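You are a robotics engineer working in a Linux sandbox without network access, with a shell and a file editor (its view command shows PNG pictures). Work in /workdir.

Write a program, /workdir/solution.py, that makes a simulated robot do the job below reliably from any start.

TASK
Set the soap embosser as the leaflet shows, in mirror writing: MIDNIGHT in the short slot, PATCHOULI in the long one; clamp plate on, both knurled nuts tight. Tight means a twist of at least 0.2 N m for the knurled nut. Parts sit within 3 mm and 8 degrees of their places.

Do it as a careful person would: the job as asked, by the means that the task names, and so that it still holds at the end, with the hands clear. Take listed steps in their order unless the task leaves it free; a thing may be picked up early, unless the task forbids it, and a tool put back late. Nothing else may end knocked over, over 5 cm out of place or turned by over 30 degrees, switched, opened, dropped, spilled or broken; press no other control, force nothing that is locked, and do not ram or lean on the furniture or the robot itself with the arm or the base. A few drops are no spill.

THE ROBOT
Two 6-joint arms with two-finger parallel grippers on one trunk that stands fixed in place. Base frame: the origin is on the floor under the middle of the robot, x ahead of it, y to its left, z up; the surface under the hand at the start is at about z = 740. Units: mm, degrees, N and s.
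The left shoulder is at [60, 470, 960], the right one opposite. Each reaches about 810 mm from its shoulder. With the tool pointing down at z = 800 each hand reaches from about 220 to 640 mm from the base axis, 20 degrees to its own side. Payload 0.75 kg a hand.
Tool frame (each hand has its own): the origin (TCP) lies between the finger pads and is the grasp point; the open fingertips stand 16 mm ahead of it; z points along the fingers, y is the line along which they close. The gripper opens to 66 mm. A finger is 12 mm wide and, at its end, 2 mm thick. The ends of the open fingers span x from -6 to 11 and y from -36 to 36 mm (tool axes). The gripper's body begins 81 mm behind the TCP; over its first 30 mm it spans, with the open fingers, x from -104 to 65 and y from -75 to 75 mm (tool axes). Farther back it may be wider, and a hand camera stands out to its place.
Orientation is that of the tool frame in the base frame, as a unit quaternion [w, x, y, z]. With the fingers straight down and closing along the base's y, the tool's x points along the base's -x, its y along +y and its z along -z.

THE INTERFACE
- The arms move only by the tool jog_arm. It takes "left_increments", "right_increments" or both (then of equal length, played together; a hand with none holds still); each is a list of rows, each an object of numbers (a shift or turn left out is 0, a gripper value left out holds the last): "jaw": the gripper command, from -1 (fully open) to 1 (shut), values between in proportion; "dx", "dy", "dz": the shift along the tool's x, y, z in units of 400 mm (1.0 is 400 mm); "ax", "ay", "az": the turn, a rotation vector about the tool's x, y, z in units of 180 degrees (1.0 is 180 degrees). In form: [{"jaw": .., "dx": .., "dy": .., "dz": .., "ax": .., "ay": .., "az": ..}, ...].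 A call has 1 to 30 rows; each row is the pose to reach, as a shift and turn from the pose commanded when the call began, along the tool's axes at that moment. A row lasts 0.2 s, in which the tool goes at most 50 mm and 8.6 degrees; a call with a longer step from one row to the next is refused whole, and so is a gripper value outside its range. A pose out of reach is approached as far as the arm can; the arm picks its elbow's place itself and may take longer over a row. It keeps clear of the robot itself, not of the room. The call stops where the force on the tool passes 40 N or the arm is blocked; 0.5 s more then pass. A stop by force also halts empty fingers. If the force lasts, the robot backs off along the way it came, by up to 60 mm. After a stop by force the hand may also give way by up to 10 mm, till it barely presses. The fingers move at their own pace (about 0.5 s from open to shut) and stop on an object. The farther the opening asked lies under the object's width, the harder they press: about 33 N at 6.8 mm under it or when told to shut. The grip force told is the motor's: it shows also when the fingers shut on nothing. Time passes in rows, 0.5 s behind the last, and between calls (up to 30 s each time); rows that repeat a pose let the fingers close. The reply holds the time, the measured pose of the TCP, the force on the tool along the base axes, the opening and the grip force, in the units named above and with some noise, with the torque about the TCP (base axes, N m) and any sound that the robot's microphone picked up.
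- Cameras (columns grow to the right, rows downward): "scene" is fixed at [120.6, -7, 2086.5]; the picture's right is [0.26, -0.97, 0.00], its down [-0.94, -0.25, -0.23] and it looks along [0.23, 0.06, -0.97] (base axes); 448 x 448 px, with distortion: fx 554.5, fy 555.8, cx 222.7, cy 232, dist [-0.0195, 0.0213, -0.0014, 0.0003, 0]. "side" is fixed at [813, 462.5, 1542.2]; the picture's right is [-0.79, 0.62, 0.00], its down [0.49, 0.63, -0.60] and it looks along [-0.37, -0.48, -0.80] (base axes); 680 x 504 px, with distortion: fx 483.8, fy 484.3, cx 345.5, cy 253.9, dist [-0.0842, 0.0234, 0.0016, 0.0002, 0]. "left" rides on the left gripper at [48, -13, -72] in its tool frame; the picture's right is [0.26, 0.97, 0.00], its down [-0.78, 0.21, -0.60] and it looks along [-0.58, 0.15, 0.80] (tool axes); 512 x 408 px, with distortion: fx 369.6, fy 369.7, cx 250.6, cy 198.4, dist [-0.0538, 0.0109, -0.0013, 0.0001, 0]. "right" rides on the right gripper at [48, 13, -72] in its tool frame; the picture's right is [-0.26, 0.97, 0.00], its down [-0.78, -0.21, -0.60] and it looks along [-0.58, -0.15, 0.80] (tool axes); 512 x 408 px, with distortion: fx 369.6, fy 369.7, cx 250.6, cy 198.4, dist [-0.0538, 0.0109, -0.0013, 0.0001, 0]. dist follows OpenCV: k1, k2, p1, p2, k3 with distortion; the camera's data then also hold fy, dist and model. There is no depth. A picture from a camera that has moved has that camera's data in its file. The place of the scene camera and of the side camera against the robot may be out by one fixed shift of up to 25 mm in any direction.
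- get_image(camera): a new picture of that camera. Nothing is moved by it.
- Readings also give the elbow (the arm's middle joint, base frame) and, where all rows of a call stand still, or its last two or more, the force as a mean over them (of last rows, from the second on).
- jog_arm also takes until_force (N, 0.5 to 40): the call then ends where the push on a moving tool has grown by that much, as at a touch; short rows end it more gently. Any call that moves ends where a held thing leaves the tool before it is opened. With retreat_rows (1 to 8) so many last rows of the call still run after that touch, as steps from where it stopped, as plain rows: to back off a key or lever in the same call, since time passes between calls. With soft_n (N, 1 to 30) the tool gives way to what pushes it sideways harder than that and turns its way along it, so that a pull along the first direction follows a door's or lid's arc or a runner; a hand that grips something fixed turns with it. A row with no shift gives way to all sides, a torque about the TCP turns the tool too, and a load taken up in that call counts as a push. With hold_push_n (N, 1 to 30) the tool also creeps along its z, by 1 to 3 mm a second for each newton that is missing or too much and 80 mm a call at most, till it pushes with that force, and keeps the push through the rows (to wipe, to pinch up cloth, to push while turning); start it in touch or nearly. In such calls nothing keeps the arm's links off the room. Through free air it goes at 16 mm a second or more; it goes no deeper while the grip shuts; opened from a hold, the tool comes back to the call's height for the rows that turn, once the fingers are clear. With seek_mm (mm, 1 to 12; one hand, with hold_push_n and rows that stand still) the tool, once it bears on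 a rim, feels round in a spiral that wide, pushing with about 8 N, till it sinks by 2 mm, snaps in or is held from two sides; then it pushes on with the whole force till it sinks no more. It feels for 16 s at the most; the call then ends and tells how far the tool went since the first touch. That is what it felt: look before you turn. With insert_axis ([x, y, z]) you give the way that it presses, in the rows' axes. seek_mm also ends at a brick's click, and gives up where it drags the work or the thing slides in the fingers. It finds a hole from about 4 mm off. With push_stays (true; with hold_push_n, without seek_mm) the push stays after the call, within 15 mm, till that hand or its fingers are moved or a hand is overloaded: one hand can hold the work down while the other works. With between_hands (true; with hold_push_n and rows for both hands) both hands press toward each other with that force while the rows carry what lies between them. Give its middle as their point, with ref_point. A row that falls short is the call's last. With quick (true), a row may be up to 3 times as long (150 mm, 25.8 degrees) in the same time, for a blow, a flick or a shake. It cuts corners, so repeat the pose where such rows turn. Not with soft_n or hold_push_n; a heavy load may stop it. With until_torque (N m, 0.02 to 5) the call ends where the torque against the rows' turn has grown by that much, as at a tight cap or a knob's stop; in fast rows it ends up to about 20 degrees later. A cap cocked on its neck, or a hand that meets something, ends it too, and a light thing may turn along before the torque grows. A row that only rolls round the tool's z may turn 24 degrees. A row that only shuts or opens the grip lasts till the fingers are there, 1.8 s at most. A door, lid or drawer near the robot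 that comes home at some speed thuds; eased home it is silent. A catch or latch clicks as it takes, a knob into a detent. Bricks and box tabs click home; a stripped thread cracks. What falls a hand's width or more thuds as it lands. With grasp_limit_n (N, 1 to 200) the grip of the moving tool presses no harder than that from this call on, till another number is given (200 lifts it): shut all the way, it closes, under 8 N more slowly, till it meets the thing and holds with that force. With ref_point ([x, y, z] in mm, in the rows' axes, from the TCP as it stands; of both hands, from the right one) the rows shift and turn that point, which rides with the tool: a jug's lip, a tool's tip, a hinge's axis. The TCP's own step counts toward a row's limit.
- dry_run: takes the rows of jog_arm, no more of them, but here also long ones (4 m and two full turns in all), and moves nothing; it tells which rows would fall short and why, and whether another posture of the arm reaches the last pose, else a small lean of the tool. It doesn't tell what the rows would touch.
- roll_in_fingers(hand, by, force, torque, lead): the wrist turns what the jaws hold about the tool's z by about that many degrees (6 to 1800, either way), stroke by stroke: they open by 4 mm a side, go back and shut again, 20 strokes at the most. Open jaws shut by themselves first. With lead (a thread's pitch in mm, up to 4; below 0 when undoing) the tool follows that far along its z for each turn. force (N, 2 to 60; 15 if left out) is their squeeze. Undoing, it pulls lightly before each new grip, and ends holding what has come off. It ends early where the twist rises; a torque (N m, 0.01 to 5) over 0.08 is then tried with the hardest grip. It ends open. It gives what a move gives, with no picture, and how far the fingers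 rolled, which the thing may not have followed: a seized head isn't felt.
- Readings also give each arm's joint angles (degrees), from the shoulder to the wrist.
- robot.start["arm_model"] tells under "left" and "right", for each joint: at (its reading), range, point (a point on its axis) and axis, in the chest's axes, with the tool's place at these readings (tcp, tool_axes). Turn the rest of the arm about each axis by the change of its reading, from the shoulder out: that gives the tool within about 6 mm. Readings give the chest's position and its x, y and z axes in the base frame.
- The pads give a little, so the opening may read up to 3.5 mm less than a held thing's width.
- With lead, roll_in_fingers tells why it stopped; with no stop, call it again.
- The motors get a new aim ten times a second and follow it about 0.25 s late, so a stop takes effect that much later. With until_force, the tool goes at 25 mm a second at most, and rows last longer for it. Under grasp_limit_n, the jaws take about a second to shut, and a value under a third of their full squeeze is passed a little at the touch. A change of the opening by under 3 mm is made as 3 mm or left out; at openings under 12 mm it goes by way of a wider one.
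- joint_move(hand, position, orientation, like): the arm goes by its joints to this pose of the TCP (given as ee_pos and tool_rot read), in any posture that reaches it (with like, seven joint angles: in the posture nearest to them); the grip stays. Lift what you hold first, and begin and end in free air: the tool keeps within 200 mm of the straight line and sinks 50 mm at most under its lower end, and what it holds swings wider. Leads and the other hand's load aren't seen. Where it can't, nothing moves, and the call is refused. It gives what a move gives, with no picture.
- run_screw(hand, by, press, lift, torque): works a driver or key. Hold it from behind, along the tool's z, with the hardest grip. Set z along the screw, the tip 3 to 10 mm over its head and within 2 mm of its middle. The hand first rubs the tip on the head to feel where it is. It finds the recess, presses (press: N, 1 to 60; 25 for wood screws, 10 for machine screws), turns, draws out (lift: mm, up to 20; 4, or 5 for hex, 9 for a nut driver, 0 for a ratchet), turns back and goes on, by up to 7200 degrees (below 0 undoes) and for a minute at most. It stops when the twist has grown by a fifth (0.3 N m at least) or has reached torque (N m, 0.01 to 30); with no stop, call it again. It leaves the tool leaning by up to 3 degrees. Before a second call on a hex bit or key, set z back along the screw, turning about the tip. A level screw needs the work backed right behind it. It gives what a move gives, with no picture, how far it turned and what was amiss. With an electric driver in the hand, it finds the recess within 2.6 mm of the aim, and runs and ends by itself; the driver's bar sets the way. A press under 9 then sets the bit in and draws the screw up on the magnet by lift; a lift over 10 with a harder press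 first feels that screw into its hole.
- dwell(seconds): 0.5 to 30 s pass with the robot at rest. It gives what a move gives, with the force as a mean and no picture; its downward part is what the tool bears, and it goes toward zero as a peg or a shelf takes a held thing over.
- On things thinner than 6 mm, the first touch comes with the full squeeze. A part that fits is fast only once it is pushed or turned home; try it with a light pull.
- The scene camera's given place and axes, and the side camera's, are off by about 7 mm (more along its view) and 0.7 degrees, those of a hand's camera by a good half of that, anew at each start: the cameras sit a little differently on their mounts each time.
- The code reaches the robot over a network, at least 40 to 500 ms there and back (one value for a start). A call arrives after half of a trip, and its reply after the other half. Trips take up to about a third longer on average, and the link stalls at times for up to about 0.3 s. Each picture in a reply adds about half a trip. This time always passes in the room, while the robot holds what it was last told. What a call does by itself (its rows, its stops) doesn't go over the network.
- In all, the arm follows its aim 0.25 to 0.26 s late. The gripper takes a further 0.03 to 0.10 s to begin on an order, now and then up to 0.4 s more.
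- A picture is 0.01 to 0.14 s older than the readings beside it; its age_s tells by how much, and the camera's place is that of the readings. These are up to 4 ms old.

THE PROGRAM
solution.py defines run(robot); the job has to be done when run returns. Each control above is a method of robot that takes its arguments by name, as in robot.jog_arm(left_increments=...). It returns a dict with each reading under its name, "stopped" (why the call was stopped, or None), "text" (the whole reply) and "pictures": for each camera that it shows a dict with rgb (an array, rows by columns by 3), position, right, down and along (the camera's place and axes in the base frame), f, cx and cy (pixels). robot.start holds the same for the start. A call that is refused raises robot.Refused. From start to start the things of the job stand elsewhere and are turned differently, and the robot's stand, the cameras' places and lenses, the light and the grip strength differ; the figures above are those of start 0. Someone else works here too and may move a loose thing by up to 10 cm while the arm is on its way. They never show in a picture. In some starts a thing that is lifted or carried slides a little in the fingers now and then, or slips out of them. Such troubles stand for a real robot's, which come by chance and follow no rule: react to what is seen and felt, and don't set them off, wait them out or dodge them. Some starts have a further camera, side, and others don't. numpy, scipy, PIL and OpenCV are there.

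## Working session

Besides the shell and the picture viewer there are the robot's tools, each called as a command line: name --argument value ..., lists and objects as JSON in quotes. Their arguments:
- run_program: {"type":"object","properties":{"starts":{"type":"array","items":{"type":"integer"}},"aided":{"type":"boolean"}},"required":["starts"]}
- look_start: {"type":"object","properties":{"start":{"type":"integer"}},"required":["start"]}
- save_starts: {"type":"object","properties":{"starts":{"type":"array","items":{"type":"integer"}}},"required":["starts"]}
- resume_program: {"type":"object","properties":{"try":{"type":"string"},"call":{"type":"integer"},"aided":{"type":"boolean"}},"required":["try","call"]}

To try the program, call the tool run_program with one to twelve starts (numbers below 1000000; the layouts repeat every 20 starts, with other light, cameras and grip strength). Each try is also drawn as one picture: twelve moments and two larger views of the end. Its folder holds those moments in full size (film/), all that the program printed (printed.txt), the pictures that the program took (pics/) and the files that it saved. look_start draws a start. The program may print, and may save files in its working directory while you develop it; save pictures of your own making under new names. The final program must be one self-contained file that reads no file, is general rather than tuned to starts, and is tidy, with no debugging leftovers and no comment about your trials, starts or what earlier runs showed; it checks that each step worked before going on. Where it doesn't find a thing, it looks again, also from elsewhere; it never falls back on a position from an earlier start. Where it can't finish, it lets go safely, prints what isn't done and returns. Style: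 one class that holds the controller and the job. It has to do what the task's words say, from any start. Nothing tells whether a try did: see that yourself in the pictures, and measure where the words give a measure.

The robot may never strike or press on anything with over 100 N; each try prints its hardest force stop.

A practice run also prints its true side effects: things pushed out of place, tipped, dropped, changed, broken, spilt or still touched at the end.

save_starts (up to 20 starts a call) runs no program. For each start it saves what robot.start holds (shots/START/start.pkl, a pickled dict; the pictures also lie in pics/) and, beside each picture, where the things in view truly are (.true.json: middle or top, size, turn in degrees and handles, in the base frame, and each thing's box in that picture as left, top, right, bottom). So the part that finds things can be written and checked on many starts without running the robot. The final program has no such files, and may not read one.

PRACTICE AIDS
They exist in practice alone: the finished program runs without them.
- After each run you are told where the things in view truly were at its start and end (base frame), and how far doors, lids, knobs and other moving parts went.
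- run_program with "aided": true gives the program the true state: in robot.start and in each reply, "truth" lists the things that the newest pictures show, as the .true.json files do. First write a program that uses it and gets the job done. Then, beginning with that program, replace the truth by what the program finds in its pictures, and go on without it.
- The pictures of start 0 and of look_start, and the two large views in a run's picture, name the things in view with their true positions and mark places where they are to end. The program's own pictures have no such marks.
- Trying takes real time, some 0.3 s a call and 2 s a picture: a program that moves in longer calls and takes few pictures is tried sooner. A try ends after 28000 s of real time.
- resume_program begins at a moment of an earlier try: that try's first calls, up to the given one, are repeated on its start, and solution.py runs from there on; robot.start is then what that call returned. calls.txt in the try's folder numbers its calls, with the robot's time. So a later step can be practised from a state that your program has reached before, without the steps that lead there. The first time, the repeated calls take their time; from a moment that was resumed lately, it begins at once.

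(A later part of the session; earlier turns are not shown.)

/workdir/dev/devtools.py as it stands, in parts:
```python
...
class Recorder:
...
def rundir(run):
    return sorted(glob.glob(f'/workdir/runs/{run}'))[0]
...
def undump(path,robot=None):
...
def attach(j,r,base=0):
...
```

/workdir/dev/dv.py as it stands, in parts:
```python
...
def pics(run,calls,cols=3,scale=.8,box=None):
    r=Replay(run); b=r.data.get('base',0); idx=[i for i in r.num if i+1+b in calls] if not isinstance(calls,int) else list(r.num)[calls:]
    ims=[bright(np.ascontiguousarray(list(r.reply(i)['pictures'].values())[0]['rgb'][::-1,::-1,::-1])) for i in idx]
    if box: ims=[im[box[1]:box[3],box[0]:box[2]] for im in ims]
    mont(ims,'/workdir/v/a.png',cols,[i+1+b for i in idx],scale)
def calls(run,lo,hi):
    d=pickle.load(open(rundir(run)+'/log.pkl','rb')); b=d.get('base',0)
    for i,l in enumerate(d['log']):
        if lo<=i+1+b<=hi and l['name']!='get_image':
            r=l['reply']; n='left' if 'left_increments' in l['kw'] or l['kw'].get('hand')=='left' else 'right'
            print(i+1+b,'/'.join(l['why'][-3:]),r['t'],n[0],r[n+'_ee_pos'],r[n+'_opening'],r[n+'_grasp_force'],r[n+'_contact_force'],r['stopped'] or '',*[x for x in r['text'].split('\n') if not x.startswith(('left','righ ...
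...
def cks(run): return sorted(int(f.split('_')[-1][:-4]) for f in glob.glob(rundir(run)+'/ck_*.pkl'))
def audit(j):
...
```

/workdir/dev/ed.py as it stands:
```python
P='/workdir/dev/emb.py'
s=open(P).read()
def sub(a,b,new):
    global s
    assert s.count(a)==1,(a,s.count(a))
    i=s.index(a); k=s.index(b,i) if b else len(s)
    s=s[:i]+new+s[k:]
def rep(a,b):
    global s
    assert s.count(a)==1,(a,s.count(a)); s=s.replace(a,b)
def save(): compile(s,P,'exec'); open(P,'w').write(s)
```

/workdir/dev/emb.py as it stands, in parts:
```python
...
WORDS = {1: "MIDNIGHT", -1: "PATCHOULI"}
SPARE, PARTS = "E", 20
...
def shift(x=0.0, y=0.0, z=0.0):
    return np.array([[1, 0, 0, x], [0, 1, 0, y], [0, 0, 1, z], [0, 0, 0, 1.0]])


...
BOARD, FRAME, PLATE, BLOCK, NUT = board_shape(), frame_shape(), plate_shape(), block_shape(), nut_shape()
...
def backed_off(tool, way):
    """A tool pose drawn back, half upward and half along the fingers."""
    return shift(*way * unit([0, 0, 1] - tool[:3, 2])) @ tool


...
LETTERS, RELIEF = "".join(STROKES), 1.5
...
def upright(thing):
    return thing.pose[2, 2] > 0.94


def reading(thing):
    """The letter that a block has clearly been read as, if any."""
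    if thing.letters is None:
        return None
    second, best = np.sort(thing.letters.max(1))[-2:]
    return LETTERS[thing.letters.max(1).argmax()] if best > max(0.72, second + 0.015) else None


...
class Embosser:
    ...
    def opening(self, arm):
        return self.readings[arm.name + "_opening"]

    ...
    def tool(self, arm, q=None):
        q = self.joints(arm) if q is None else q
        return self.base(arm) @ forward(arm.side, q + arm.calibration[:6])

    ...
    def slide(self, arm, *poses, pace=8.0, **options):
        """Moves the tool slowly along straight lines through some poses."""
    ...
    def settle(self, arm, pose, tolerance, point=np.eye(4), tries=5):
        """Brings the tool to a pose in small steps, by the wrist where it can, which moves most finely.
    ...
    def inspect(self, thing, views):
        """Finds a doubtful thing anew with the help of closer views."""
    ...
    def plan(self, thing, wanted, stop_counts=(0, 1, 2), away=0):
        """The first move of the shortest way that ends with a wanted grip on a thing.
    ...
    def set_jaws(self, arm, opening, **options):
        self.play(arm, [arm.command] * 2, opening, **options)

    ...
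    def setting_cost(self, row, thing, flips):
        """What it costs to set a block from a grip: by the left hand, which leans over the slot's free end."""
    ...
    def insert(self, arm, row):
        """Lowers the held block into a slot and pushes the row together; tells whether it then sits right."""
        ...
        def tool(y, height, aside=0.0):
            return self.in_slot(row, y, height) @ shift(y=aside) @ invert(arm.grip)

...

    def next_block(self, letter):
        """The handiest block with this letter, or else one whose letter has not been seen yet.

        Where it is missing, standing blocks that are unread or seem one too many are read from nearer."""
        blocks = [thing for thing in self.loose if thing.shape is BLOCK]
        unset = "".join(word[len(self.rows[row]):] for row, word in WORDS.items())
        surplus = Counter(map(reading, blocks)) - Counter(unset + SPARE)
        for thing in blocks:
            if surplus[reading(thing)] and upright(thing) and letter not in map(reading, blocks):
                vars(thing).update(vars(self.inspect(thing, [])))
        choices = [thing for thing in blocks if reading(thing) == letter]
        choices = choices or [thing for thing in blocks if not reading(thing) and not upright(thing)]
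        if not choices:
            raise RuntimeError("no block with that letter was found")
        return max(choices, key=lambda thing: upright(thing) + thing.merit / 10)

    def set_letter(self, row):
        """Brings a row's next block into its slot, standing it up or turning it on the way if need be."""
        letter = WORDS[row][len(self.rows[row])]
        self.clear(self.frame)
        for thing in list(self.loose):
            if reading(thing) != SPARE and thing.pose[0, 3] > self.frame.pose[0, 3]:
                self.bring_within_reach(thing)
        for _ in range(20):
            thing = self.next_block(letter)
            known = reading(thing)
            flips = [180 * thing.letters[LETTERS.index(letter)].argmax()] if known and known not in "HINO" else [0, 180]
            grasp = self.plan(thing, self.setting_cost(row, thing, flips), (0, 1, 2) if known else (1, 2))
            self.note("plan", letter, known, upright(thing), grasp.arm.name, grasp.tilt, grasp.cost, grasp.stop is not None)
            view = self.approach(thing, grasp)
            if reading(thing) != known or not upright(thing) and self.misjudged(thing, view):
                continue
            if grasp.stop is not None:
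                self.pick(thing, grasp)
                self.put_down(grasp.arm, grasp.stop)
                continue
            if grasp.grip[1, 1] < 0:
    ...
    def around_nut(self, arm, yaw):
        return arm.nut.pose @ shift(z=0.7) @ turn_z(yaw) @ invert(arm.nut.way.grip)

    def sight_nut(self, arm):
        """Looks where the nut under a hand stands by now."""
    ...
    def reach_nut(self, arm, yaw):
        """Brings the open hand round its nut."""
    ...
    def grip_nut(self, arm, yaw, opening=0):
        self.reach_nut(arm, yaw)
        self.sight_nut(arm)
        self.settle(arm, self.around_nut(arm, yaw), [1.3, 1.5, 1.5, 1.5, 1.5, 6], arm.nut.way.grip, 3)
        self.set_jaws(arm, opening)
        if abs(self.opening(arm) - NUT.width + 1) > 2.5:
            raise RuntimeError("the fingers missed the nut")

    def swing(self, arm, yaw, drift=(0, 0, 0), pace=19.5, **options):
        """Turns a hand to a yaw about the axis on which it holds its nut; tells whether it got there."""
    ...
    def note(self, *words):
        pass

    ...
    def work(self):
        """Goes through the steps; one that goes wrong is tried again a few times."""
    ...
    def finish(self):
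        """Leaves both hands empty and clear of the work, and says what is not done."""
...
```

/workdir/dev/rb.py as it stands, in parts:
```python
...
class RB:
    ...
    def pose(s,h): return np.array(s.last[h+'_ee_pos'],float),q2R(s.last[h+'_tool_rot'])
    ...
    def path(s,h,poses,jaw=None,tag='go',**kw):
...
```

run_program --starts '[302,338,329,341]'

```text
start 302: the program ran to its end; ended at 2569 s after 1433 calls; force stops 0; side effects: none; picture: runs/033_start302/film.png
truly, at the start (base frame, mm): clamp plate middle [342.0, 156.0, 762.0], turned -90.0 degrees; letter m block middle [554.0, 130.0, 747.0], turned -61.0 degrees; letter i block middle [299.0, 319.0, 762.0], turned -7.0 degrees; letter d block middle [519.0, 339.0, 762.0], turned 125.0 degrees; letter n block middle [451.0, -87.0, 762.0], turned -85.0 degrees; letter i block middle [431.0, 308.0, 762.0], turned -66.0 degrees; letter g block middle [267.0, 207.0, 754.0], turned 146.0 degrees; letter h block middle [336.0, 427.0, 762.0], turned 128.0 degrees; letter t block middle [329.0, 3.0, 762.0], turned -102.0 degrees; letter p block middle [325.0, -106.0, 762.0], turned -80.0 degrees; letter a block middle [544.0, 168.0, 747.0], turned -163.0 degrees; letter t block middle [509.0, 40.0, 762.0], turned -107.0 degrees; letter c block middle [548.0, 192.0, 747.0], turned -40.0 degrees; letter h block middle [346.0, 328.0, 762.0], turned 38.0 degrees; letter o block middle [542.0, -13.0, 754.0], turned 114.0 degrees; letter u block middle [266.0, 41.0, 754.0], turned 48.0 degrees
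truly, at the end (base frame, mm): clamp plate middle [451.0, 155.0, 764.0], turned -90.0 degrees; letter m block middle [467.0, 107.0, 770.0], turned -91.0 degrees; letter i block middle [467.0, 163.0, 770.0], turned -91.0 degrees; letter d block middle [467.0, 135.0, 770.0], turned -91.0 degrees; letter n block middle [467.0, 149.0, 770.0], turned -91.0 degrees; letter i block middle [467.0, 121.0, 770.0], turned -91.0 degrees; letter g block middle [467.0, 177.0, 770.0], turned -91.0 degrees; letter h block middle [436.0, 156.0, 770.0], turned -90.0 degrees; letter t block middle [468.0, 205.0, 770.0], turned -91.0 degrees; letter p block middle [435.0, 100.0, 770.0], turned -91.0 degrees; letter a block middle [435.0, 114.0, 770.0], turned -91.0 degrees; letter t block middle [435.0, 128.0, 770.0], turned -91.0 degrees; letter c block middle [435.0, 142.0, 770.0], turned -90.0 degrees; letter h block middle [468.0, 191.0, 770.0], turned -91.0 degrees; letter o block middle [435.0, 170.0, 770.0], turned 89.0 degrees; letter u block middle [435.0, 184.0, 770.0], turned -91.0 degrees
Trouble with letter 1 of MIDNIGHT: it is not where it should be.
Trouble with tightening the right nut: the fingers missed the nut.
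The embosser is set, the left nut with 0.37 N m and the right nut with 0.36 N m.

start 338: the program ran to its end; ended at 2779 s after 1476 calls; force stops 0; side effects: none; picture: runs/033_start338/film.png
truly, at the start (base frame, mm): clamp plate middle [392.0, 6.0, 762.0], turned -90.0 degrees; letter m block middle [446.0, -23.0, 762.0], turned 172.0 degrees; letter i block middle [593.0, 171.0, 754.0], turned -144.0 degrees; letter d block middle [606.0, 218.0, 748.0], turned 62.0 degrees; letter n block middle [297.0, -165.0, 747.0], turned -41.0 degrees; letter i block middle [339.0, 261.0, 762.0], turned -31.0 degrees; letter g block middle [343.0, 194.0, 762.0], turned -85.0 degrees; letter h block middle [560.0, -61.0, 762.0], turned -30.0 degrees; letter t block middle [300.0, -9.0, 747.0], turned -179.0 degrees; letter p block middle [570.0, 24.0, 762.0], turned -41.0 degrees; letter a block middle [440.0, 151.0, 762.0], turned 2.0 degrees; letter t block middle [421.0, -163.0, 762.0], turned -2.0 degrees; letter c block middle [495.0, 183.0, 762.0], turned -72.0 degrees; letter h block middle [591.0, 246.0, 747.0], turned -164.0 degrees; letter o block middle [563.0, -110.0, 762.0], turned -104.0 degrees; letter u block middle [503.0, -156.0, 762.0], turned -146.0 degrees
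truly, at the end (base frame, mm): clamp plate middle [502.0, 8.0, 764.0], turned -91.0 degrees; letter m block middle [517.0, -42.0, 770.0], turned -91.0 degrees; letter i block middle [518.0, -28.0, 770.0], turned 89.0 degrees; letter d block middle [518.0, -14.0, 770.0], turned -91.0 degrees; letter n block middle [518.0, -1.0, 770.0], turned 89.0 degrees; letter i block middle [486.0, 62.0, 770.0], turned -91.0 degrees; letter g block middle [519.0, 27.0, 770.0], turned -91.0 degrees; letter h block middle [486.0, 7.0, 770.0], turned 89.0 degrees; letter t block middle [519.0, 56.0, 770.0], turned -90.0 degrees; letter p block middle [486.0, -49.0, 770.0], turned -91.0 degrees; letter a block middle [486.0, -35.0, 770.0], turned -91.0 degrees; letter t block middle [486.0, -21.0, 770.0], turned -91.0 degrees; letter c block middle [486.0, -7.0, 770.0], turned -91.0 degrees; letter h block middle [519.0, 41.0, 770.0], turned 89.0 degrees; letter o block middle [487.0, 20.0, 770.0], turned 89.0 degrees; letter u block middle [487.0, 34.0, 770.0], turned -91.0 degrees
Trouble with tightening the left nut: the fingers missed the nut.
The embosser is set, the left nut with 0.37 N m and the right nut with 0.37 N m.

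start 329: the program ran to its end; ended at 2482 s after 1476 calls; force stops 0; side effects: none; picture: runs/033_start329/film.png
truly, at the start (base frame, mm): clamp plate middle [442.0, 56.0, 762.0], turned -90.0 degrees; letter m block middle [616.0, -28.0, 762.0], turned 50.0 degrees; letter i block middle [396.0, 202.0, 762.0], turned 126.0 degrees; letter d block middle [552.0, 209.0, 762.0], turned 172.0 degrees; letter n block middle [413.0, -183.0, 762.0], turned 25.0 degrees; letter i block middle [365.0, -70.0, 747.0], turned -177.0 degrees; letter g block middle [581.0, 311.0, 762.0], turned 55.0 degrees; letter h block middle [656.0, 266.0, 748.0], turned 104.0 degrees; letter t block middle [443.0, 223.0, 762.0], turned -149.0 degrees; letter p block middle [504.0, -207.0, 762.0], turned -145.0 degrees; letter a block middle [421.0, 300.0, 762.0], turned 43.0 degrees; letter t block middle [364.0, -160.0, 754.0], turned 71.0 degrees; letter c block middle [398.0, 249.0, 762.0], turned 126.0 degrees; letter h block middle [493.0, 261.0, 762.0], turned 12.0 degrees; letter o block middle [638.0, 103.0, 754.0], turned -176.0 degrees; letter u block middle [452.0, -233.0, 754.0], turned 0.0 degrees
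truly, at the end (base frame, mm): clamp plate middle [551.0, 57.0, 764.0], turned -89.0 degrees; letter m block middle [568.0, 8.0, 770.0], turned -89.0 degrees; letter i block middle [568.0, 22.0, 770.0], turned 91.0 degrees; letter d block middle [568.0, 36.0, 770.0], turned -89.0 degrees; letter n block middle [567.0, 50.0, 770.0], turned -89.0 degrees; letter i block middle [535.0, 112.0, 770.0], turned -89.0 degrees; letter g block middle [567.0, 77.0, 770.0], turned -89.0 degrees; letter h block middle [536.0, 56.0, 770.0], turned -89.0 degrees; letter t block middle [567.0, 105.0, 770.0], turned -89.0 degrees; letter p block middle [536.0, 1.0, 770.0], turned -89.0 degrees; letter a block middle [536.0, 15.0, 770.0], turned -89.0 degrees; letter t block middle [536.0, 29.0, 770.0], turned -89.0 degrees; letter c block middle [536.0, 42.0, 770.0], turned -89.0 degrees; letter h block middle [567.0, 91.0, 770.0], turned -89.0 degrees; letter o block middle [536.0, 70.0, 770.0], turned 91.0 degrees; letter u block middle [536.0, 84.0, 770.0], turned -89.0 degrees
Trouble with the clamp plate: it slipped out of the fingers.
Trouble with putting on the right nut: it is not where it should be.
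The embosser is set, the left nut with 0.34 N m and the right nut with 0.40 N m.

start 341: the program ran to its end; ended at 3034 s after 1491 calls; force stops 0; side effects: none; picture: runs/033_start341/film.png
truly, at the start (base frame, mm): clamp plate middle [392.0, 106.0, 762.0], turned -90.0 degrees; letter m block middle [370.0, -79.0, 762.0], turned 105.0 degrees; letter i block middle [315.0, 70.0, 747.0], turned -85.0 degrees; letter d block middle [448.0, 173.0, 762.0], turned -4.0 degrees; letter n block middle [528.0, -39.0, 762.0], turned 30.0 degrees; letter i block middle [393.0, 305.0, 762.0], turned 145.0 degrees; letter g block middle [432.0, 274.0, 762.0], turned -67.0 degrees; letter h block middle [567.0, -5.0, 762.0], turned -109.0 degrees; letter t block middle [382.0, -45.0, 762.0], turned -180.0 degrees; letter p block middle [558.0, 95.0, 762.0], turned -90.0 degrees; letter a block middle [475.0, 259.0, 762.0], turned 153.0 degrees; letter t block middle [402.0, -194.0, 754.0], turned 20.0 degrees; letter c block middle [346.0, 354.0, 762.0], turned -145.0 degrees; letter h block middle [592.0, 221.0, 754.0], turned -39.0 degrees; letter o block middle [337.0, -11.0, 762.0], turned -139.0 degrees; letter u block middle [337.0, -151.0, 762.0], turned -116.0 degrees
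truly, at the end (base frame, mm): clamp plate middle [505.0, 106.0, 764.0], turned -91.0 degrees; letter m block middle [520.0, 57.0, 770.0], turned -91.0 degrees; letter i block middle [490.0, 161.0, 770.0], turned -91.0 degrees; letter d block middle [520.0, 85.0, 770.0], turned -91.0 degrees; letter n block middle [521.0, 99.0, 770.0], turned 89.0 degrees; letter i block middle [520.0, 71.0, 770.0], turned 89.0 degrees; letter g block middle [521.0, 126.0, 770.0], turned -91.0 degrees; letter h block middle [522.0, 140.0, 770.0], turned -91.0 degrees; letter t block middle [522.0, 154.0, 770.0], turned -91.0 degrees; letter p block middle [488.0, 50.0, 770.0], turned -92.0 degrees; letter a block middle [488.0, 64.0, 770.0], turned -91.0 degrees; letter t block middle [488.0, 78.0, 770.0], turned -91.0 degrees; letter c block middle [488.0, 92.0, 770.0], turned -91.0 degrees; letter h block middle [489.0, 106.0, 770.0], turned -91.0 degrees; letter o block middle [489.0, 120.0, 770.0], turned -91.0 degrees; letter u block middle [489.0, 134.0, 770.0], turned -91.0 degrees
Trouble with letter 9 of PATCHOULI: no block with that letter was found.
The embosser is set, the left nut with 0.36 N m and the right nut with 0.31 N m.
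```

```bash
cd /workdir; python3 dev/build.py && cp dev/final.py solution.py; cat > t.py <<'E'
import glob,re,numpy as np
for f in sorted(glob.glob('runs/033*/notes.txt')):
    t=open(f).read()
    S=[(float(a),int(b),*map(float,c.split())) for a,b,c in re.findall(r' seen ([\d.]+) (\d+) \[(.*?)\]',t)]; S=np.array(S)
    z=np.array([float(m.split()[2]) for m in re.findall(r' down \[(.*?)\]',t)])
    print(f[5:17],len(S),'score %.2f..%.2f count %d..%d'%(S[:,0].min(),S[:,0].max(),S[:,1].min(),S[:,1].max()),'z',np.sort(S[:,4]).tolist(),'|x|',abs(S[:,2]).min(),abs(S[:,2]).max(),'rim',z[z>=3.5].tolist())
E
python3 t.py; for s in 302 338 329 341; do echo "== $s"; grep -B4 -A4 TROUBLE runs/033_start$s/notes.txt | grep -v "CHECK\|hemmed" | cut -c1-140; done
```

```text
2087 lines
undefined set()
033_start302 17 score 0.60..0.93 count 32..62 z [-6.2, -6.0, -5.8, -5.8, -5.7, -5.7, -5.6, -5.6, -5.4, -5.4, -5.4, -5.2, -4.9, -4.8, -4.6, -4.5, -4.5] |x| 15.4 16.7 rim [6.7, 9.2, 5.7]
033_start329 19 score 0.75..0.93 count 32..72 z [-6.4, -5.9, -5.9, -5.9, -5.8, -5.7, -5.7, -5.6, -5.6, -5.4, -5.3, -5.0, -4.7, -4.7, -4.5, -4.3, -4.1, -2.4, -2.2] |x| 15.4 16.5 rim [6.1, 9.8]
033_start338 17 score 0.19..0.95 count 33..67 z [-6.5, -6.5, -6.4, -6.3, -6.2, -5.9, -5.8, -5.8, -5.8, -5.8, -5.3, -5.3, -5.1, -4.7, -4.6, -4.1, -3.9] |x| 13.2 16.5 rim [3.6, 3.7, 5.1, 5.7]
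033_start341 18 score 0.72..0.98 count 30..62 z [-6.9, -6.7, -6.6, -6.5, -6.3, -6.2, -6.1, -6.0, -5.9, -5.8, -5.8, -5.8, -5.5, -5.3, -5.0, -4.6, -3.3, -3.0] |x| 15.4 16.6 rim [4.1, 4.0, 9.8, 8.7, 5.7]
== 302
164 grip 12.80 0.69 23 [-0.1 -0.1 0.2 0.0 -0.4 -0.1]
170 confirm 0.65 66 None [-0.0 0.2 -2.0 -1.5 -0.1 0.1]
170 plan M None False right -40 4.68 True
173 confirm 0.02 62 None [-0.1 5.7 -1.8 -10.1 -0.0 0.3]
173 TROUBLE it is not where it should be
231 found G nut I T E D I T I O U C H nut H P N A L ?
--
1213 nut left 0.66 [6.1 4.8 -0.0]
1220 nut right 0.74 [-3.5 4.2 0.2]
1236 tighten 22.40 0 [3.7 -8.6 15.9 23.4 20.8 18.8 24.0 -0.9 5.5 5.0 18.9 -7.3]
1240 nut right 0.78 [7.5 8.8 0.7]
1244 TROUBLE the fingers missed the nut
1297 stays left 0.80 0.80 [0.9 0.4 -2.6]
1297 stays right 0.75 0.75 [-0.0 0.3 -2.9]
1297 found E
== 338
1062 nut right 0.75 [-6.6 7.5 0.1]
1064 nut right 0.54 [-6.7 7.2 -0.2]
1069 nut left 0.63 [8.7 3.9 5.2]
1071 nut left 0.58 [8.5 4.1 4.7]
1075 TROUBLE the fingers missed the nut
1130 stays left 0.72 0.72 [-0.1 -0.3 2.3]
1130 stays right 0.75 0.75 [0.2 0.0 -2.4]
1130 found E
== 329
735 plate left 28 5.06
737 frame 0.78 108 [0.8 -0.0 0.8 -0.0 -0.0 0.2] [0.1 0.7 0.3 0.2 0.3 0.1]
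739 confirm 0.94 215 None [0.3 -0.7 -0.3 -0.1 0.1 -0.2]
743 at [0.0 -0.8 0.9 0.1 -0.1 -0.1]
745 TROUBLE it slipped out of the fingers
799 sits M 0.61 176 0.96 0.96 0.08 [0.0 0.3 0.3 -0.1 -0.2 0.2]
799 sits I 0.65 161 0.96 0.96 -0.20 [0.0 0.6 0.1 -0.2 0.4 0.3]
799 sits D 0.56 172 0.90 0.90 -1.82 [0.0 0.3 0.1 -0.3 -0.0 -0.2]
--
834 at [-0.3 -0.9 -0.7 0.1 0.0 -0.1]
837 grip 24.80 0.87 27 [-0.5 0.1 -0.5 0.1 0.0 -0.1]
839 grip 24.80 0.87 27 [0.1 0.1 -0.2 0.0 -0.0 -0.1]
846 confirm 0.19 58 None [-3.5 -4.0 -3.4 -1.4 0.1 1.4]
846 TROUBLE it is not where it should be
909 found nut E nut
909 way right 90.00 -7.50 -0.56
== 341
718 frame 0.95 118 [-0.4 -0.0 0.1 0.0 0.0 -0.0] [0.1 0.2 0.2 0.1 0.3 0.1]
718 sits L 0.70 54 0.89 0.89 1.52 [0.0 -0.4 0.2 -0.0 0.4 -0.1]
722 TROUBLE no block with that letter was found
773 sits M 0.72 145 0.96 0.96 0.19 [0.0 0.5 0.5 -0.5 0.1 0.1]
773 sits I 0.69 195 0.93 0.93 -0.43 [0.0 0.5 0.4 -0.4 0.6 0.1]
773 sits D 0.60 199 0.78 0.78 -2.06 [0.0 0.3 0.5 -0.0 0.4 0.6]
```

```bash
cd /workdir; a=$(grep -n "def around_nut" dev/emb.py | cut -d: -f1); b=$(grep -n "def draw_home" dev/emb.py | cut -d: -f1); sed -n "${a},${b}p" dev/emb.py; awk '$1>=1030 && $1<=1076' runs/033_start338/notes.txt | cut -c1-120 | tail -12; cd dev; python3 -c "
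from dv import *
calls('033_start338',1070,1075); calls('033_start302',1237,1244)" | cut -c1-190
```

```text
    def around_nut(self, arm, yaw):
        return arm.nut.pose @ shift(z=0.7) @ turn_z(yaw) @ invert(arm.nut.way.grip)

    def sight_nut(self, arm):
        """Looks where the nut under a hand stands by now."""
        nut, view, steps = arm.nut, self.look(arm), np.arange(-16, 16.1, 0.4)
        guess, = search_edges(NUT, [nut.pose], grid(steps, steps), [view], [], 1)
        found = max((fit(NUT, pose, [view], [1.5, 1.5, 1.5, 0.5, 0.5, 0.01], (6, 4, 3, 2))
                     for pose in (guess, nut.pose)), key=lambda found: found.score)
        self.note("nut", arm.name, found.score, found.pose[:3, 3] - nut.seat)
        if found.score < 0.4:
            raise RuntimeError("the nut is not on its stud")
        nut.pose = shift(*found.pose[:3, 3] - nut.pose[:3, 3]) @ nut.pose

    def stays_on(self, arm, views):
        """Whether a hand's nut is on its stud, by the views at hand or else by closer ones."""
        middle = self.on_stud(arm, 3)[:3, 3]
        for closer in (False, True):
            seeing = self.close_views(middle, [(-0.5, 0, 1), (0.3, 0, 1)]) if closer else self.views_of(middle, views)
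            fits = [fit(NUT, self.on_stud(arm, height), seeing, [1.5, 1.5, 1, 1, 1, 0.01], (5, 3, 2))
                    for height in (0, 3, 6)]
            found = max((judge(nut, seeing) for nut in fits), key=lambda found: found.merit)
            self.note("stays", arm.name, found.score, found.merit, found.pose[:3, 3] - middle)
            if found.merit > 0.45 and np.hypot(*found.pose[:2, 3] - middle[:2]) < 3.5:
                arm.nut.pose = shift(*found.pose[:3, 3] - middle) @ self.on_stud(arm, 3)
                return True
        return False

    def reach_nut(self, arm, yaw):
        """Brings the open hand round its nut."""
        if apart(self.tool(arm), self.around_nut(arm, yaw)) < 12:
            self.set_jaws(arm, NUT.width + 12)
            self.swing(arm, yaw)
        else:
            self.travel(arm, backed_off(self.around_nut(arm, yaw), 30), opening=NUT.width + 14)
            self.sight_nut(arm)
            self.slide(arm, self.around_nut(arm, yaw))

    def grip_nut(self, arm, yaw, opening=0):
        self.reach_nut(arm, yaw)
        self.sight_nut(arm)
        self.settle(arm, self.around_nut(arm, yaw), [1.3, 1.5, 1.5, 1.5, 1.5, 6], arm.nut.way.grip, 3)
        self.set_jaws(arm, opening)
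        if abs(self.opening(arm) - NUT.width + 1) > 2.5:
            raise RuntimeError("the fingers missed the nut")

    def swing(self, arm, yaw, drift=(0, 0, 0), pace=19.5, **options):
        """Turns a hand to a yaw about the axis on which it holds its nut; tells whether it got there."""
        if not arm.in_step:
            self.resync(arm)
        grip = arm.nut.way.grip
        axis = self.tool(arm) @ grip
        turn = (yaw - heading((invert(arm.nut.pose) @ axis)[:, 0]) + 180) % 360 - 180
        poses = [shift(*share * np.array(drift)) @ axis @ turn_z(share * turn) @ invert(grip)
                 for share in np.linspace(0, 1, 2 + int(abs(turn) / 7.7))[1:]]
        return abs(turn) < 1 or self.drive(arm, [self.solve(arm, pose) for pose in poses], pace, False, **options)

    def twist_felt(self, arm):
        """The twist on a hand's nut, by the torque in the wrist's last joint."""
        along = self.reported(arm.name)[:3, 2]
        return along @ self.readings[arm.name + "_wrist_torque"] / along[2] - self.WRIST_FRICTION

    @staticmethod
    def way_back(nut):
        """The shift that draws a frame back that has crept under the turning."""
        crept = (nut.pose[:3, 3] - nut.seat) * [1, 1, 0]
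        return (crept.clip(-2, 2) - crept).clip(-6, 6)

    def stroke(self, arm):
        """Turns the nut on by one stroke; tells whether it ran freely."""
        nut = arm.nut
        self.grip_nut(arm, nut.way.first)
        free = self.swing(arm, nut.way.last, self.way_back(nut), until_torque=0.14)
        self.note("stroke", free, self.opening(arm), 100 * self.twist_felt(arm), self.readings["stopped"])
        self.set_jaws(arm, NUT.width + 12)
        return free

    def tighten(self, arm):
        """Turns the nut in small steps; gives the twist at which the pads ride over its knurls, or else 0."""
        nut, twists, openings = arm.nut, [], []
        first = min(nut.way.first, nut.way.middle + 24)
        self.grip_nut(arm, first)
        axis = shift(*self.way_back(nut)) @ self.tool(arm) @ nut.way.grip
        for turn in np.arange(4, min(49, first - nut.way.last + 5), 4):
            self.slide(arm, axis @ turn_z(-turn) @ invert(nut.way.grip), free=False)
            twists.append(self.twist_felt(arm))
            openings.append(self.opening(arm))
            if openings[-1] < NUT.width - 1.6:
                break
        self.note("tighten", self.opening(arm), 0, 100 * np.array(twists))
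        self.set_jaws(arm, NUT.width + 12)
        twists = np.convolve(twists, [0.5, 0.5], "valid")
        ridden = np.ptp(twists) > 0.15 or max(openings - np.minimum.accumulate(openings)) > 0.45
        return ridden * (twists.max() - min(0, twists.min()))

    def screw_down(self, arm, helper):
        """Runs a nut down and tightens it, while the other hand steadies the frame by the other nut."""
        nut, twists, self.at_home = arm.nut, [], False
        self.grip_nut(helper, helper.nut.way.middle)
        for _ in range(int(15 * 360 / (nut.way.first - nut.way.last))):
            if not nut.twist and self.stroke(arm):
                continue
            nut.twist = self.tighten(arm)
            if nut.twist:
                twists.append(nut.twist)
                if len(twists) >= (2 if max(twists) > 1.4 * TIGHT else 3 if max(twists) > TIGHT else 7):
                    break
        for hand in (arm, helper):
            self.set_jaws(hand, NUT.width + 12)
        if max(twists, default=0) < TIGHT:
            raise RuntimeError("the nut did not get tight")
        if nut.pose[2, 3] > nut.seat[2] + 3.5:
            raise RuntimeError("the nut has jammed above the plate")
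        nut.tightness = max(nut.tightness, *twists)
        self.rounds += 1

    def draw_home(self):
1038 tighten 24.40 0 [21.8 36.1 36.9 32.5 25.6 23.4 16.5 -2.2 15.7 29.4 35.7 39.2]
1042 nut right 0.65 [-5.5 0.7 0.1]
1056 tighten 0.00 0 [7.5 14.3 31.3 36.0 32.5 32.8 13.4 15.1 27.8 -6.7]
1059 CHECK tightening the left nut
1062 nut right 0.75 [-6.6 7.5 0.1]
1064 nut right 0.54 [-6.7 7.2 -0.2]
1069 nut left 0.63 [8.7 3.9 5.2]
1071 nut left 0.58 [8.5 4.1 4.7]
1075 TROUBLE the fingers missed the nut
1075 CHECK trouble
1070 slide/drive/play 2078.1 l [513.4, 113.1, 801.7] 39.8 0.0 [2.7, -2.7, 6.5] 
1072 settle/drive/play 2079.8 l [513.5, 112.6, 801.6] 39.5 0.1 [3.9, -2.4, 7.7] 
1073 settle/drive/play 2081.2 l [513.5, 112.6, 801.6] 39.5 0.0 [5.9, -2.2, 9.5] 
1074 settle/drive/play 2082.6 l [513.5, 112.9, 801.6] 39.5 0.1 [4.2, -2.6, 8.9] 
1075 grip_nut/set_jaws/play 2083.9 l [508.4, 109.6, 801.4] 0.0 22.7 [-1.2, -0.7, 8.5] 
1237 tighten/set_jaws/play 2261.7 r [448.8, 42.0, 780.4] 36.8 0.0 [1.6, 2.7, -0.4] 
1238 reach_nut/set_jaws/play 2262.8 r [448.7, 42.0, 780.3] 36.8 0.0 [2.1, 3.3, -0.2] 
1239 swing/drive/play 2265.1 r [452.0, 39.1, 779.1] 36.8 0.0 [-5.8, -6.4, 3.3] 
1241 settle/drive/play 2266.9 r [459.8, 44.6, 781.2] 38.0 2.6 [-7.4, -10.3, 4.7] 
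1242 settle/drive/play 2268.0 r [463.6, 46.3, 781.2] 38.4 4.0 [-7.7, -10.6, 2.9] 
1243 settle/drive/play 2269.1 r [464.9, 46.8, 781.9] 38.4 3.7 [0.1, -3.7, -2.4] 
1244 grip_nut/set_jaws/play 2270.4 r [473.7, 41.8, 785.9] 0.0 24.4 [-2.2, -4.7, -2.2] 
```

```bash
cd /workdir/dev; python3 -c "
from dv import *
pics('033_start338',[1069,1071],2,.8); calls('033_start338',1064,1068); calls('033_start338',1131,1150)" | cut -c1-150 | head -16; grep -n "nut left\|stays left" ../runs/033_start338/notes.txt | sed -n '1,7p' | cut -c1-80
```

```text
1065 settle/drive/play 2067.8 r [495.3, -97.0, 783.4] 40.0 0.0 [-0.9, -0.2, 2.9] 
1066 settle/drive/play 2069.0 r [495.9, -96.2, 784.9] 40.0 0.0 [5.5, 4.4, -1.4] 
1067 grip_nut/set_jaws/play 2070.3 r [495.9, -95.9, 785.4] 24.7 33.1 [1.7, 2.6, 1.1] 
1068 travel/drive/play 2075.5 l [507.6, 111.7, 826.1] 39.8 0.2 [-2.5, 2.2, 0.5] 
1131 travel/drive/play 2213.0 r [494.9, -93.8, 818.3] 38.7 0.0 [1.2, 1.0, 1.6] 
1133 slide/drive/play 2215.5 r [495.5, -97.1, 785.8] 38.7 0.2 [-4.2, -3.7, 0.9] 
1135 grip_nut/set_jaws/play 2217.3 r [495.1, -97.6, 784.1] 24.7 33.3 [-0.5, -0.4, 3.4] 
1136 travel/drive/play 2222.3 l [506.6, 112.8, 825.5] 39.0 0.0 [0.7, -0.3, 1.9] 
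1138 slide/drive/play 2224.9 l [506.1, 111.2, 793.5] 39.0 0.0 [1.8, -1.8, 1.9] 
1140 settle/drive/play 2226.5 l [506.1, 111.4, 792.9] 39.0 0.1 [-6.9, 4.4, 1.1] 
1141 settle/drive/play 2227.7 l [507.5, 110.7, 793.4] 39.0 0.2 [-4.9, 3.4, 1.5] 
1142 settle/drive/play 2228.9 l [504.8, 112.3, 788.9] 39.0 0.1 [2.4, -2.9, 0.8] 
1143 grip_nut/set_jaws/play 2230.3 l [504.6, 112.8, 788.8] 24.7 33.3 [-1.4, 0.5, 0.6] 
1144 swing/drive/play 2238.5 l [502.6, 105.1, 789.0] 24.7 32.7 [0.3, -1.4, -6.6] 
1145 stroke/set_jaws/play 2239.8 l [502.9, 104.8, 790.4] 36.9 0.0 [5.6, -5.2, -1.9] 
1146 reach_nut/set_jaws/play 2241.0 l [503.0, 104.8, 790.7] 36.9 0.0 [4.6, -3.6, -2.4] 
508:909 nut left 0.60 [1.3 -0.1 6.2]
510:918 nut left 0.67 [3.0 -0.4 5.9]
513:927 nut left 0.61 [3.3 -2.7 6.2]
514:929 nut left 0.65 [3.0 -2.5 5.8]
547:1069 nut left 0.63 [8.7 3.9 5.2]
548:1071 nut left 0.58 [8.5 4.1 4.7]
551:1130 stays left 0.72 0.72 [-0.1 -0.3 2.3]
```

View /workdir/v/a.png

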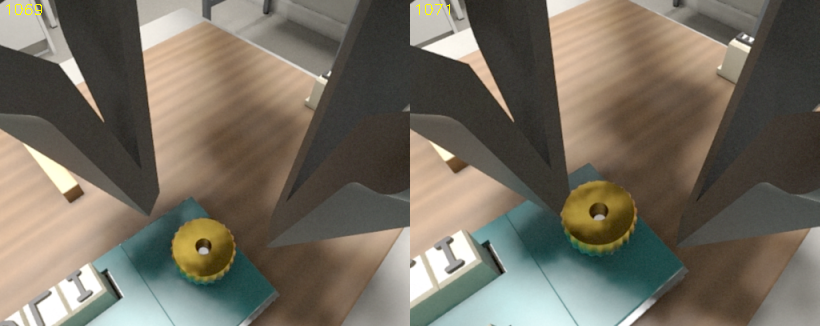

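```bash
cd /workdir; export OMP_NUM_THREADS=1; grep -n "grip_nut\|reach_nut" dev/emb.py | cut -c1-110; grep -E "CHECK (find|letter 1 of M)| found |TROUBLE" runs/033_start341/notes.txt | cut -c1-100
cat > t.py <<'E'
import sys; sys.path.insert(0,'dev')
from dv import *
run='033_start341'; c=cks(run)
for k in (c[1],[x for x in c if x>=718][0],[x for x in c if x>730][0]):
    j=undump(rundir(run)+'/ck_%d.pkl'%k); j.s=1
    print(k,len(j.loose),audit(j) if k==c[1] else '',[('nut' if t.shape is NUT else reading(t),t.pose[:3,3].round().tolist(),round(t.pose[2,2],1)) for t in j.loose] if k>c[1] else '')
E
python3 t.py | cut -c1-300; awk '$1>=720 && $1<=830' runs/033_start341/notes.txt | grep -v "sits\|hemmed" | head -8 | cut -c1-120
```

```text
1928:    def reach_nut(self, arm, yaw):
1938:    def grip_nut(self, arm, yaw, opening=0):
1939:        self.reach_nut(arm, yaw)
1971:        self.grip_nut(arm, nut.way.first)
1981:        self.grip_nut(arm, first)
1998:        self.grip_nut(helper, helper.nut.way.middle)
2024:                self.grip_nut(arm, arm.nut.way.middle, NUT.width - 1.7)
0 CHECK finding the parts
81 CHECK letter 1 of MIDNIGHT
722 TROUBLE no block with that letter was found
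782 found nut nut ? E
81 20 | + nut.82 nut.76 ~.68 ~.68 E.59 
718 4  [('nut', [550.0, -79.0, 756.0], np.float64(1.0)), ('nut', [318.0, 116.0, 748.0], np.float64(1.0)), ('E', [317.0, 74.0, 747.0], np.float64(0.0)), ('E', [483.0, 364.0, 762.0], np.float64(1.0))]
782 4  [('nut', [550.0, -79.0, 756.0], np.float64(1.0)), ('nut', [319.0, 116.0, 748.0], np.float64(1.0)), (None, [317.0, 73.0, 747.0], np.float64(0.0)), ('E', [483.0, 363.0, 762.0], np.float64(1.0))]
722 TROUBLE no block with that letter was found
722 CHECK trouble
782 found nut nut ? E
782 CHECK letter 9 of PATCHOULI
782 plan I None False left 45 4.95 True
784 confirm 0.62 59 None [-0.2 -0.5 0.8 -0.2 0.4 -0.3]
789 at [-0.5 -0.6 0.3 0.3 0.0 0.3]
792 grip 13.00 0.56 25 [-0.0 0.0 -0.1 -0.0 0.0 -0.0]
```

```bash
cd /workdir; export OMP_NUM_THREADS=1
cat > t.py <<'E'
import sys; sys.path.insert(0,'dev')
from dv import *
out={}
for d in sorted(glob.glob('runs/0[123]*')):
    run=os.path.basename(d); s=int(run.split('start')[1].split('_')[0])
    try:
        c=[x for x in cks(run) if x>0]; j=undump(d+'/ck_%d.pkl'%c[0])
        if c[0]>200: continue
        out.setdefault(s%20,[]).append(''.join('E' if upright(t) else 'e' for t in j.loose if t.shape is BLOCK and reading(t)=='E') or '-')
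    except Exception as e: pass
print({k:' '.join(v) for k,v in sorted(out.items())})
E
python3 t.py
cat > e.py <<'E'
import sys; sys.path.insert(0,'dev')
from ed import rep,sub,save
sub('''    def next_block(self, letter):''','''        if not choices:
            raise RuntimeError("no block with''','''    def next_block(self, letter):
        """The handiest block with this letter, or else a lying one that may have it.

        A block is in doubt while it is unread, or read as a letter of which there are too many."""
        blocks = [thing for thing in self.loose if thing.shape is BLOCK]
        unset = "".join(word[len(self.rows[row]):] for row, word in WORDS.items())
        surplus = Counter(map(reading, blocks)) - Counter(unset + SPARE)
        doubted = [thing for thing in blocks if surplus[reading(thing)]]
        for thing in doubted:
            if upright(thing) and letter not in map(reading, blocks):
                vars(thing).update(vars(self.inspect(thing, [])))
        choices = [thing for thing in blocks if reading(thing) == letter]
        choices = choices or [thing for thing in doubted if not upright(thing)]
''')
rep('''            if reading(thing) != SPARE and thing.pose[0, 3] > self.frame.pose[0, 3]:
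''','''            if thing.pose[0, 3] > self.frame.pose[0, 3] and not (upright(thing) and reading(thing) == SPARE):
''')
rep('''            known = reading(thing)
            flips = [180 * thing.letters[LETTERS.index(letter)].argmax()] if known and known not in "HINO" else [0, 180]
            grasp = self.plan(thing, self.setting_cost(row, thing, flips), (0, 1, 2) if known else (1, 2))
''','''            known, flips = reading(thing), [0, 180]
            if known == letter and letter not in "HINO":
                flips = [180 * thing.letters[LETTERS.index(letter)].argmax()]
            grasp = self.plan(thing, self.setting_cost(row, thing, flips), (0, 1, 2) if known == letter else (1, 2))
''')
rep('''            self.sight_nut(arm)
            self.slide(arm, self.around_nut(arm, yaw))
''','''            self.sight_nut(arm)
            above = backed_off(self.around_nut(arm, yaw), 17)
            self.slide(arm, above)
            self.settle(arm, above, [2, 2, 3, 2, 2, 6], arm.nut.way.grip, 2)
            self.slide(arm, self.around_nut(arm, yaw))
''')
sub('''    def grip_nut(self, arm, yaw, opening=0):''','''    def swing(self''','''    def grip_nut(self, arm, yaw, opening=0):
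        for _ in range(3):
            self.reach_nut(arm, yaw)
            self.sight_nut(arm)
            self.settle(arm, self.around_nut(arm, yaw), [1.3, 1.5, 1.5, 1.5, 1.5, 6], arm.nut.way.grip, 3)
            self.set_jaws(arm, opening)
            if abs(self.opening(arm) - NUT.width + 1) < 2.5:
                return
            self.note("missed", self.opening(arm))
            self.set_jaws(arm, self.opening(arm) + 8)
            self.slide(arm, backed_off(self.tool(arm), 30))
        raise RuntimeError("the fingers missed the nut")

''')
save()
E
python3 e.py; a=$(grep -n "def draw_home" dev/emb.py | cut -d: -f1); sed -n "${a},$((a+24))p" dev/emb.py; grep -h -B3 "TROUBLE the nut is not on its stud" runs/02[79]*/notes.txt | cut -c1-110 | head -16
```

```text
{0: 'E E E', 1: 'E E E - E eE', 2: 'E E E - E', 3: 'E E', 4: 'E E E', 5: 'E E', 6: 'E E E', 7: 'E E', 8: 'E E', 9: 'E E E E E E', 10: 'E E', 11: 'E E E', 12: 'E', 13: 'E E', 14: 'E E', 15: 'E E', 16: 'E E E', 17: 'E', 18: 'E E E E', 19: 'E E'}
    def draw_home(self):
        """Draws the frame back from where the twisting has shifted it: by its nuts, held too lightly to turn."""
        arms = list(self.arms.values())
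        goals = place(self.home, grid([0], [arm.side * STUD_Y for arm in arms]))
        if abs(goals - [arm.nut.seat for arm in arms])[:, :2].max() > 15:
            goals = np.array([arm.nut.seat for arm in arms])
        for _ in range(4):
            for arm in arms:
                self.grip_nut(arm, arm.nut.way.middle, NUT.width - 1.7)
            ways = (goals - [arm.nut.pose[:3, 3] for arm in arms]) * [1, 1, 0]
            self.note("home", ways[0], ways[1], *[self.readings[arm.name + "_grasp_force"] for arm in arms])
            if abs(ways[:, 0]).max() < 1.3 and abs(ways[:, 1].mean()) < 1.3:
                break
            starts = [self.tool(arm) for arm in arms]
            for share in np.linspace(0, 1, 2 + int(abs(ways).max() / 5))[1:]:
                for arm, start, way in zip(arms, starts, ways):
                    self.slide(arm, shift(*share * way) @ start, free=False)
            for arm, start, way in zip(arms, starts, ways):
                self.settle(arm, shift(*way) @ start, [0.8, 1.5, 1.5, 3, 3, 3], arm.nut.way.grip, 2)
                arm.nut.pose = shift(*way) @ arm.nut.pose
        for arm in arms:
            self.set_jaws(arm, NUT.width + 12)
        self.at_home = True

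    # The job.
1195 nut right 0.62 [-5.7 7.1 -0.8]
1211 tighten 24.80 0 [23.5 24.3 18.0 10.8 10.8 26.0 28.4 28.7 38.0 33.2 33.3 33.2]
1215 nut right 0.40 [-14.6 8.9 -0.7]
1215 TROUBLE the nut is not on its stud
--
902 nut right 0.69 [-5.1 1.9 -0.1]
915 tighten 0.00 0 [9.4 15.6 22.1 26.3 12.6 16.8 3.5 6.6 6.8 16.0 -2.2]
920 nut right 0.30 [-10.6 -10.0 -0.6]
920 TROUBLE the nut is not on its stud
--
1289 nut right 0.66 [-9.5 5.7 -0.7]
1305 tighten 25.00 0 [27.8 21.8 21.1 21.2 16.0 14.3 27.1 24.2 28.2 29.0 23.1 22.9]
1309 nut right 0.33 [-20.1 6.3 -0.7]
1309 TROUBLE the nut is not on its stud
--
1175 nut right 0.78 [-6.5 5.5 0.3]
```

```bash
cd /workdir; export OMP_NUM_THREADS=1
cat > e.py <<'E'
import sys; sys.path.insert(0,'dev')
from ed import rep,sub,save
rep('''        """Looks where the nut under a hand stands by now."""''','''        """Looks where the nut under a hand stands by now; tells whether it was seen."""''')
rep('''        if found.score < 0.4:
            raise RuntimeError("the nut is not on its stud")
        nut.pose = shift(*found.pose[:3, 3] - nut.pose[:3, 3]) @ nut.pose
''','''        if found.score > 0.4:
            nut.pose = shift(*found.pose[:3, 3] - nut.pose[:3, 3]) @ nut.pose
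        return found.score > 0.4
''')
rep('''            self.sight_nut(arm)
            above = ''','''            if not self.sight_nut(arm):
                raise RuntimeError("the nut is not on its stud")
            above = ''')
rep('''            self.sight_nut(arm)
            self.settle(arm, self.around_nut(arm, yaw), [1.3, 1.5, 1.5, 1.5, 1.5, 6], arm.nut.way.grip, 3)
            self.set_jaws(arm, opening)
            if abs(self.opening(arm) - NUT.width + 1) < 2.5:
                return
            self.note("missed", self.opening(arm))
            self.set_jaws(arm, self.opening(arm) + 8)
''','''            if self.sight_nut(arm):
                self.settle(arm, self.around_nut(arm, yaw), [1.3, 1.5, 1.5, 1.5, 1.5, 6], arm.nut.way.grip, 3)
                self.set_jaws(arm, opening)
                if abs(self.opening(arm) - NUT.width + 1) < 2.5:
                    return
                self.set_jaws(arm, self.opening(arm) + 8)
            self.note("missed", self.opening(arm))
''')
save()
E
python3 e.py; grep -n "sight_nut" dev/emb.py | cut -c1-90; a=$(grep -n "def start_nut" dev/emb.py | cut -d: -f1); sed -n "${a},$((a+17))p" dev/emb.py
cat > t.py <<'E'
import sys; sys.path.insert(0,'dev')
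from dv import *
run='033_start341'; k=[x for x in cks(run) if x>=718][0]
j=undump(rundir(run)+'/ck_%d.pkl'%k); j.inspect=lambda t,v:(print('inspect',reading(t)),t)[1]
t=j.next_block('I'); print(reading(t),t.pose[:3,3],upright(t))
E
python3 t.py; ls runs/033_start338 | grep ck_ | tr '\n' ' '; grep "CHECK tight\|CHECK putting" runs/033_start338/notes.txt
```

```text
1905:    def sight_nut(self, arm):
1937:            if not self.sight_nut(arm):
1947:            if self.sight_nut(arm):
    def start_nut(self, arm):
        """Puts a nut on a hand's stud and gives it its first turn."""
        self.clear(self.plate)
        way = self.turning_way(arm)
        self.note("way", arm.name, way.first, way.last, way.grip[0, 2])
        nut = self.fetch_nut(arm, way)
        if not any(self.lower_nut(arm, way) for _ in range(6)):
            raise RuntimeError("the nut did not go onto its stud")
        self.loose, self.rounds, arm.held = without(self.loose, nut), 0, None
        arm.nut = Record(shape=NUT, pose=self.on_stud(arm, 6), seat=self.on_stud(arm, 0)[:3, 3], way=way,
                         twist=0.0, tightness=0.0)
        self.swing(arm, way.last, (0, 0, -1))
        self.set_jaws(arm, NUT.width + 12)
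        self.swing(arm, way.first)
        for _ in range(2):
            self.stroke(arm)
        self.slide(arm, backed_off(self.tool(arm), 30))

inspect E
E [317.17  73.55 746.63] False
ck_0.pkl ck_1059.pkl ck_1075.pkl ck_1130.pkl ck_129.pkl ck_1307.pkl ck_1353.pkl ck_1401.pkl ck_165.pkl ck_346.pkl ck_372.pkl ck_416.pkl ck_441.pkl ck_463.pkl ck_506.pkl ck_527.pkl ck_548.pkl ck_594.pkl ck_620.pkl ck_666.pkl ck_708.pkl ck_757.pkl ck_802.pkl ck_824.pkl ck_854.pkl ck_885.pkl ck_90.pkl ck_925.pkl 854 CHECK putting on the right nut
885 CHECK putting on the left nut
925 CHECK tightening the right nut
1059 CHECK tightening the left nut
1130 CHECK tightening the left nut
1307 CHECK tightening the right nut
1353 CHECK tightening the left nut
1401 CHECK putting the frame back in its place
```

```bash
cd /workdir; cat > solution.py <<'E'
import sys; sys.path.insert(0,'/workdir/dev')
import emb, devtools, traceback
def run(robot):
    r=devtools.Recorder(robot); j=devtools.undump('/workdir/runs/033_start338/ck_1059.pkl',r); devtools.attach(j,r,1059)
    try: j.work(); j.finish()
    except Exception: traceback.print_exc(file=sys.stdout,limit=-2)
    r.save()
E
```

```text
(no output)
```

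resume_program --try "033_start338" --call 1059

```text
start 338: the program ran to its end; ended at 2608 s after 334 calls; force stops 0; side effects: none; picture: runs/034_start338/film.png
truly, at the start (base frame, mm): clamp plate middle [392.0, 6.0, 762.0], turned -90.0 degrees; letter m block middle [446.0, -23.0, 762.0], turned 172.0 degrees; letter i block middle [593.0, 171.0, 754.0], turned -144.0 degrees; letter d block middle [606.0, 218.0, 748.0], turned 62.0 degrees; letter n block middle [297.0, -165.0, 747.0], turned -41.0 degrees; letter i block middle [339.0, 261.0, 762.0], turned -31.0 degrees; letter g block middle [343.0, 194.0, 762.0], turned -85.0 degrees; letter h block middle [560.0, -61.0, 762.0], turned -30.0 degrees; letter t block middle [300.0, -9.0, 747.0], turned -179.0 degrees; letter p block middle [570.0, 24.0, 762.0], turned -41.0 degrees; letter a block middle [440.0, 151.0, 762.0], turned 2.0 degrees; letter t block middle [421.0, -163.0, 762.0], turned -2.0 degrees; letter c block middle [495.0, 183.0, 762.0], turned -72.0 degrees; letter h block middle [591.0, 246.0, 747.0], turned -164.0 degrees; letter o block middle [563.0, -110.0, 762.0], turned -104.0 degrees; letter u block middle [503.0, -156.0, 762.0], turned -146.0 degrees
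truly, at the end (base frame, mm): clamp plate middle [503.0, 8.0, 764.0], turned -91.0 degrees; letter m block middle [519.0, -43.0, 770.0], turned -91.0 degrees; letter i block middle [519.0, -29.0, 770.0], turned 89.0 degrees; letter d block middle [520.0, -15.0, 770.0], turned -91.0 degrees; letter n block middle [520.0, 0.0, 770.0], turned 89.0 degrees; letter i block middle [489.0, 62.0, 770.0], turned -90.0 degrees; letter g block middle [520.0, 28.0, 770.0], turned -90.0 degrees; letter h block middle [488.0, 7.0, 770.0], turned 89.0 degrees; letter t block middle [521.0, 55.0, 770.0], turned -90.0 degrees; letter p block middle [487.0, -49.0, 770.0], turned -91.0 degrees; letter a block middle [487.0, -35.0, 770.0], turned -91.0 degrees; letter t block middle [487.0, -21.0, 770.0], turned -91.0 degrees; letter c block middle [488.0, -7.0, 770.0], turned -91.0 degrees; letter h block middle [520.0, 42.0, 770.0], turned 90.0 degrees; letter o block middle [488.0, 21.0, 770.0], turned 89.0 degrees; letter u block middle [488.0, 35.0, 770.0], turned -91.0 degrees
The embosser is set, the left nut with 0.38 N m and the right nut with 0.37 N m.
```

```bash
cd /workdir; python3 dev/build.py && cp dev/final.py solution.py && cp dev/emb.py dev/emb_035.py && cp solution.py dev/final_035.py; grep -n "self.note\|self.check(\|import \|open(" solution.py
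```

```text
2097 lines
undefined set()
2:from collections import Counter
3:from itertools import product
4:from types import SimpleNamespace as Record
6:import cv2
7:import numpy as np
8:from numpy.linalg import inv as invert
9:from scipy import ndimage
10:from scipy.optimize import least_squares
11:from scipy.spatial import ConvexHull
12:from scipy.spatial.transform import Rotation
```

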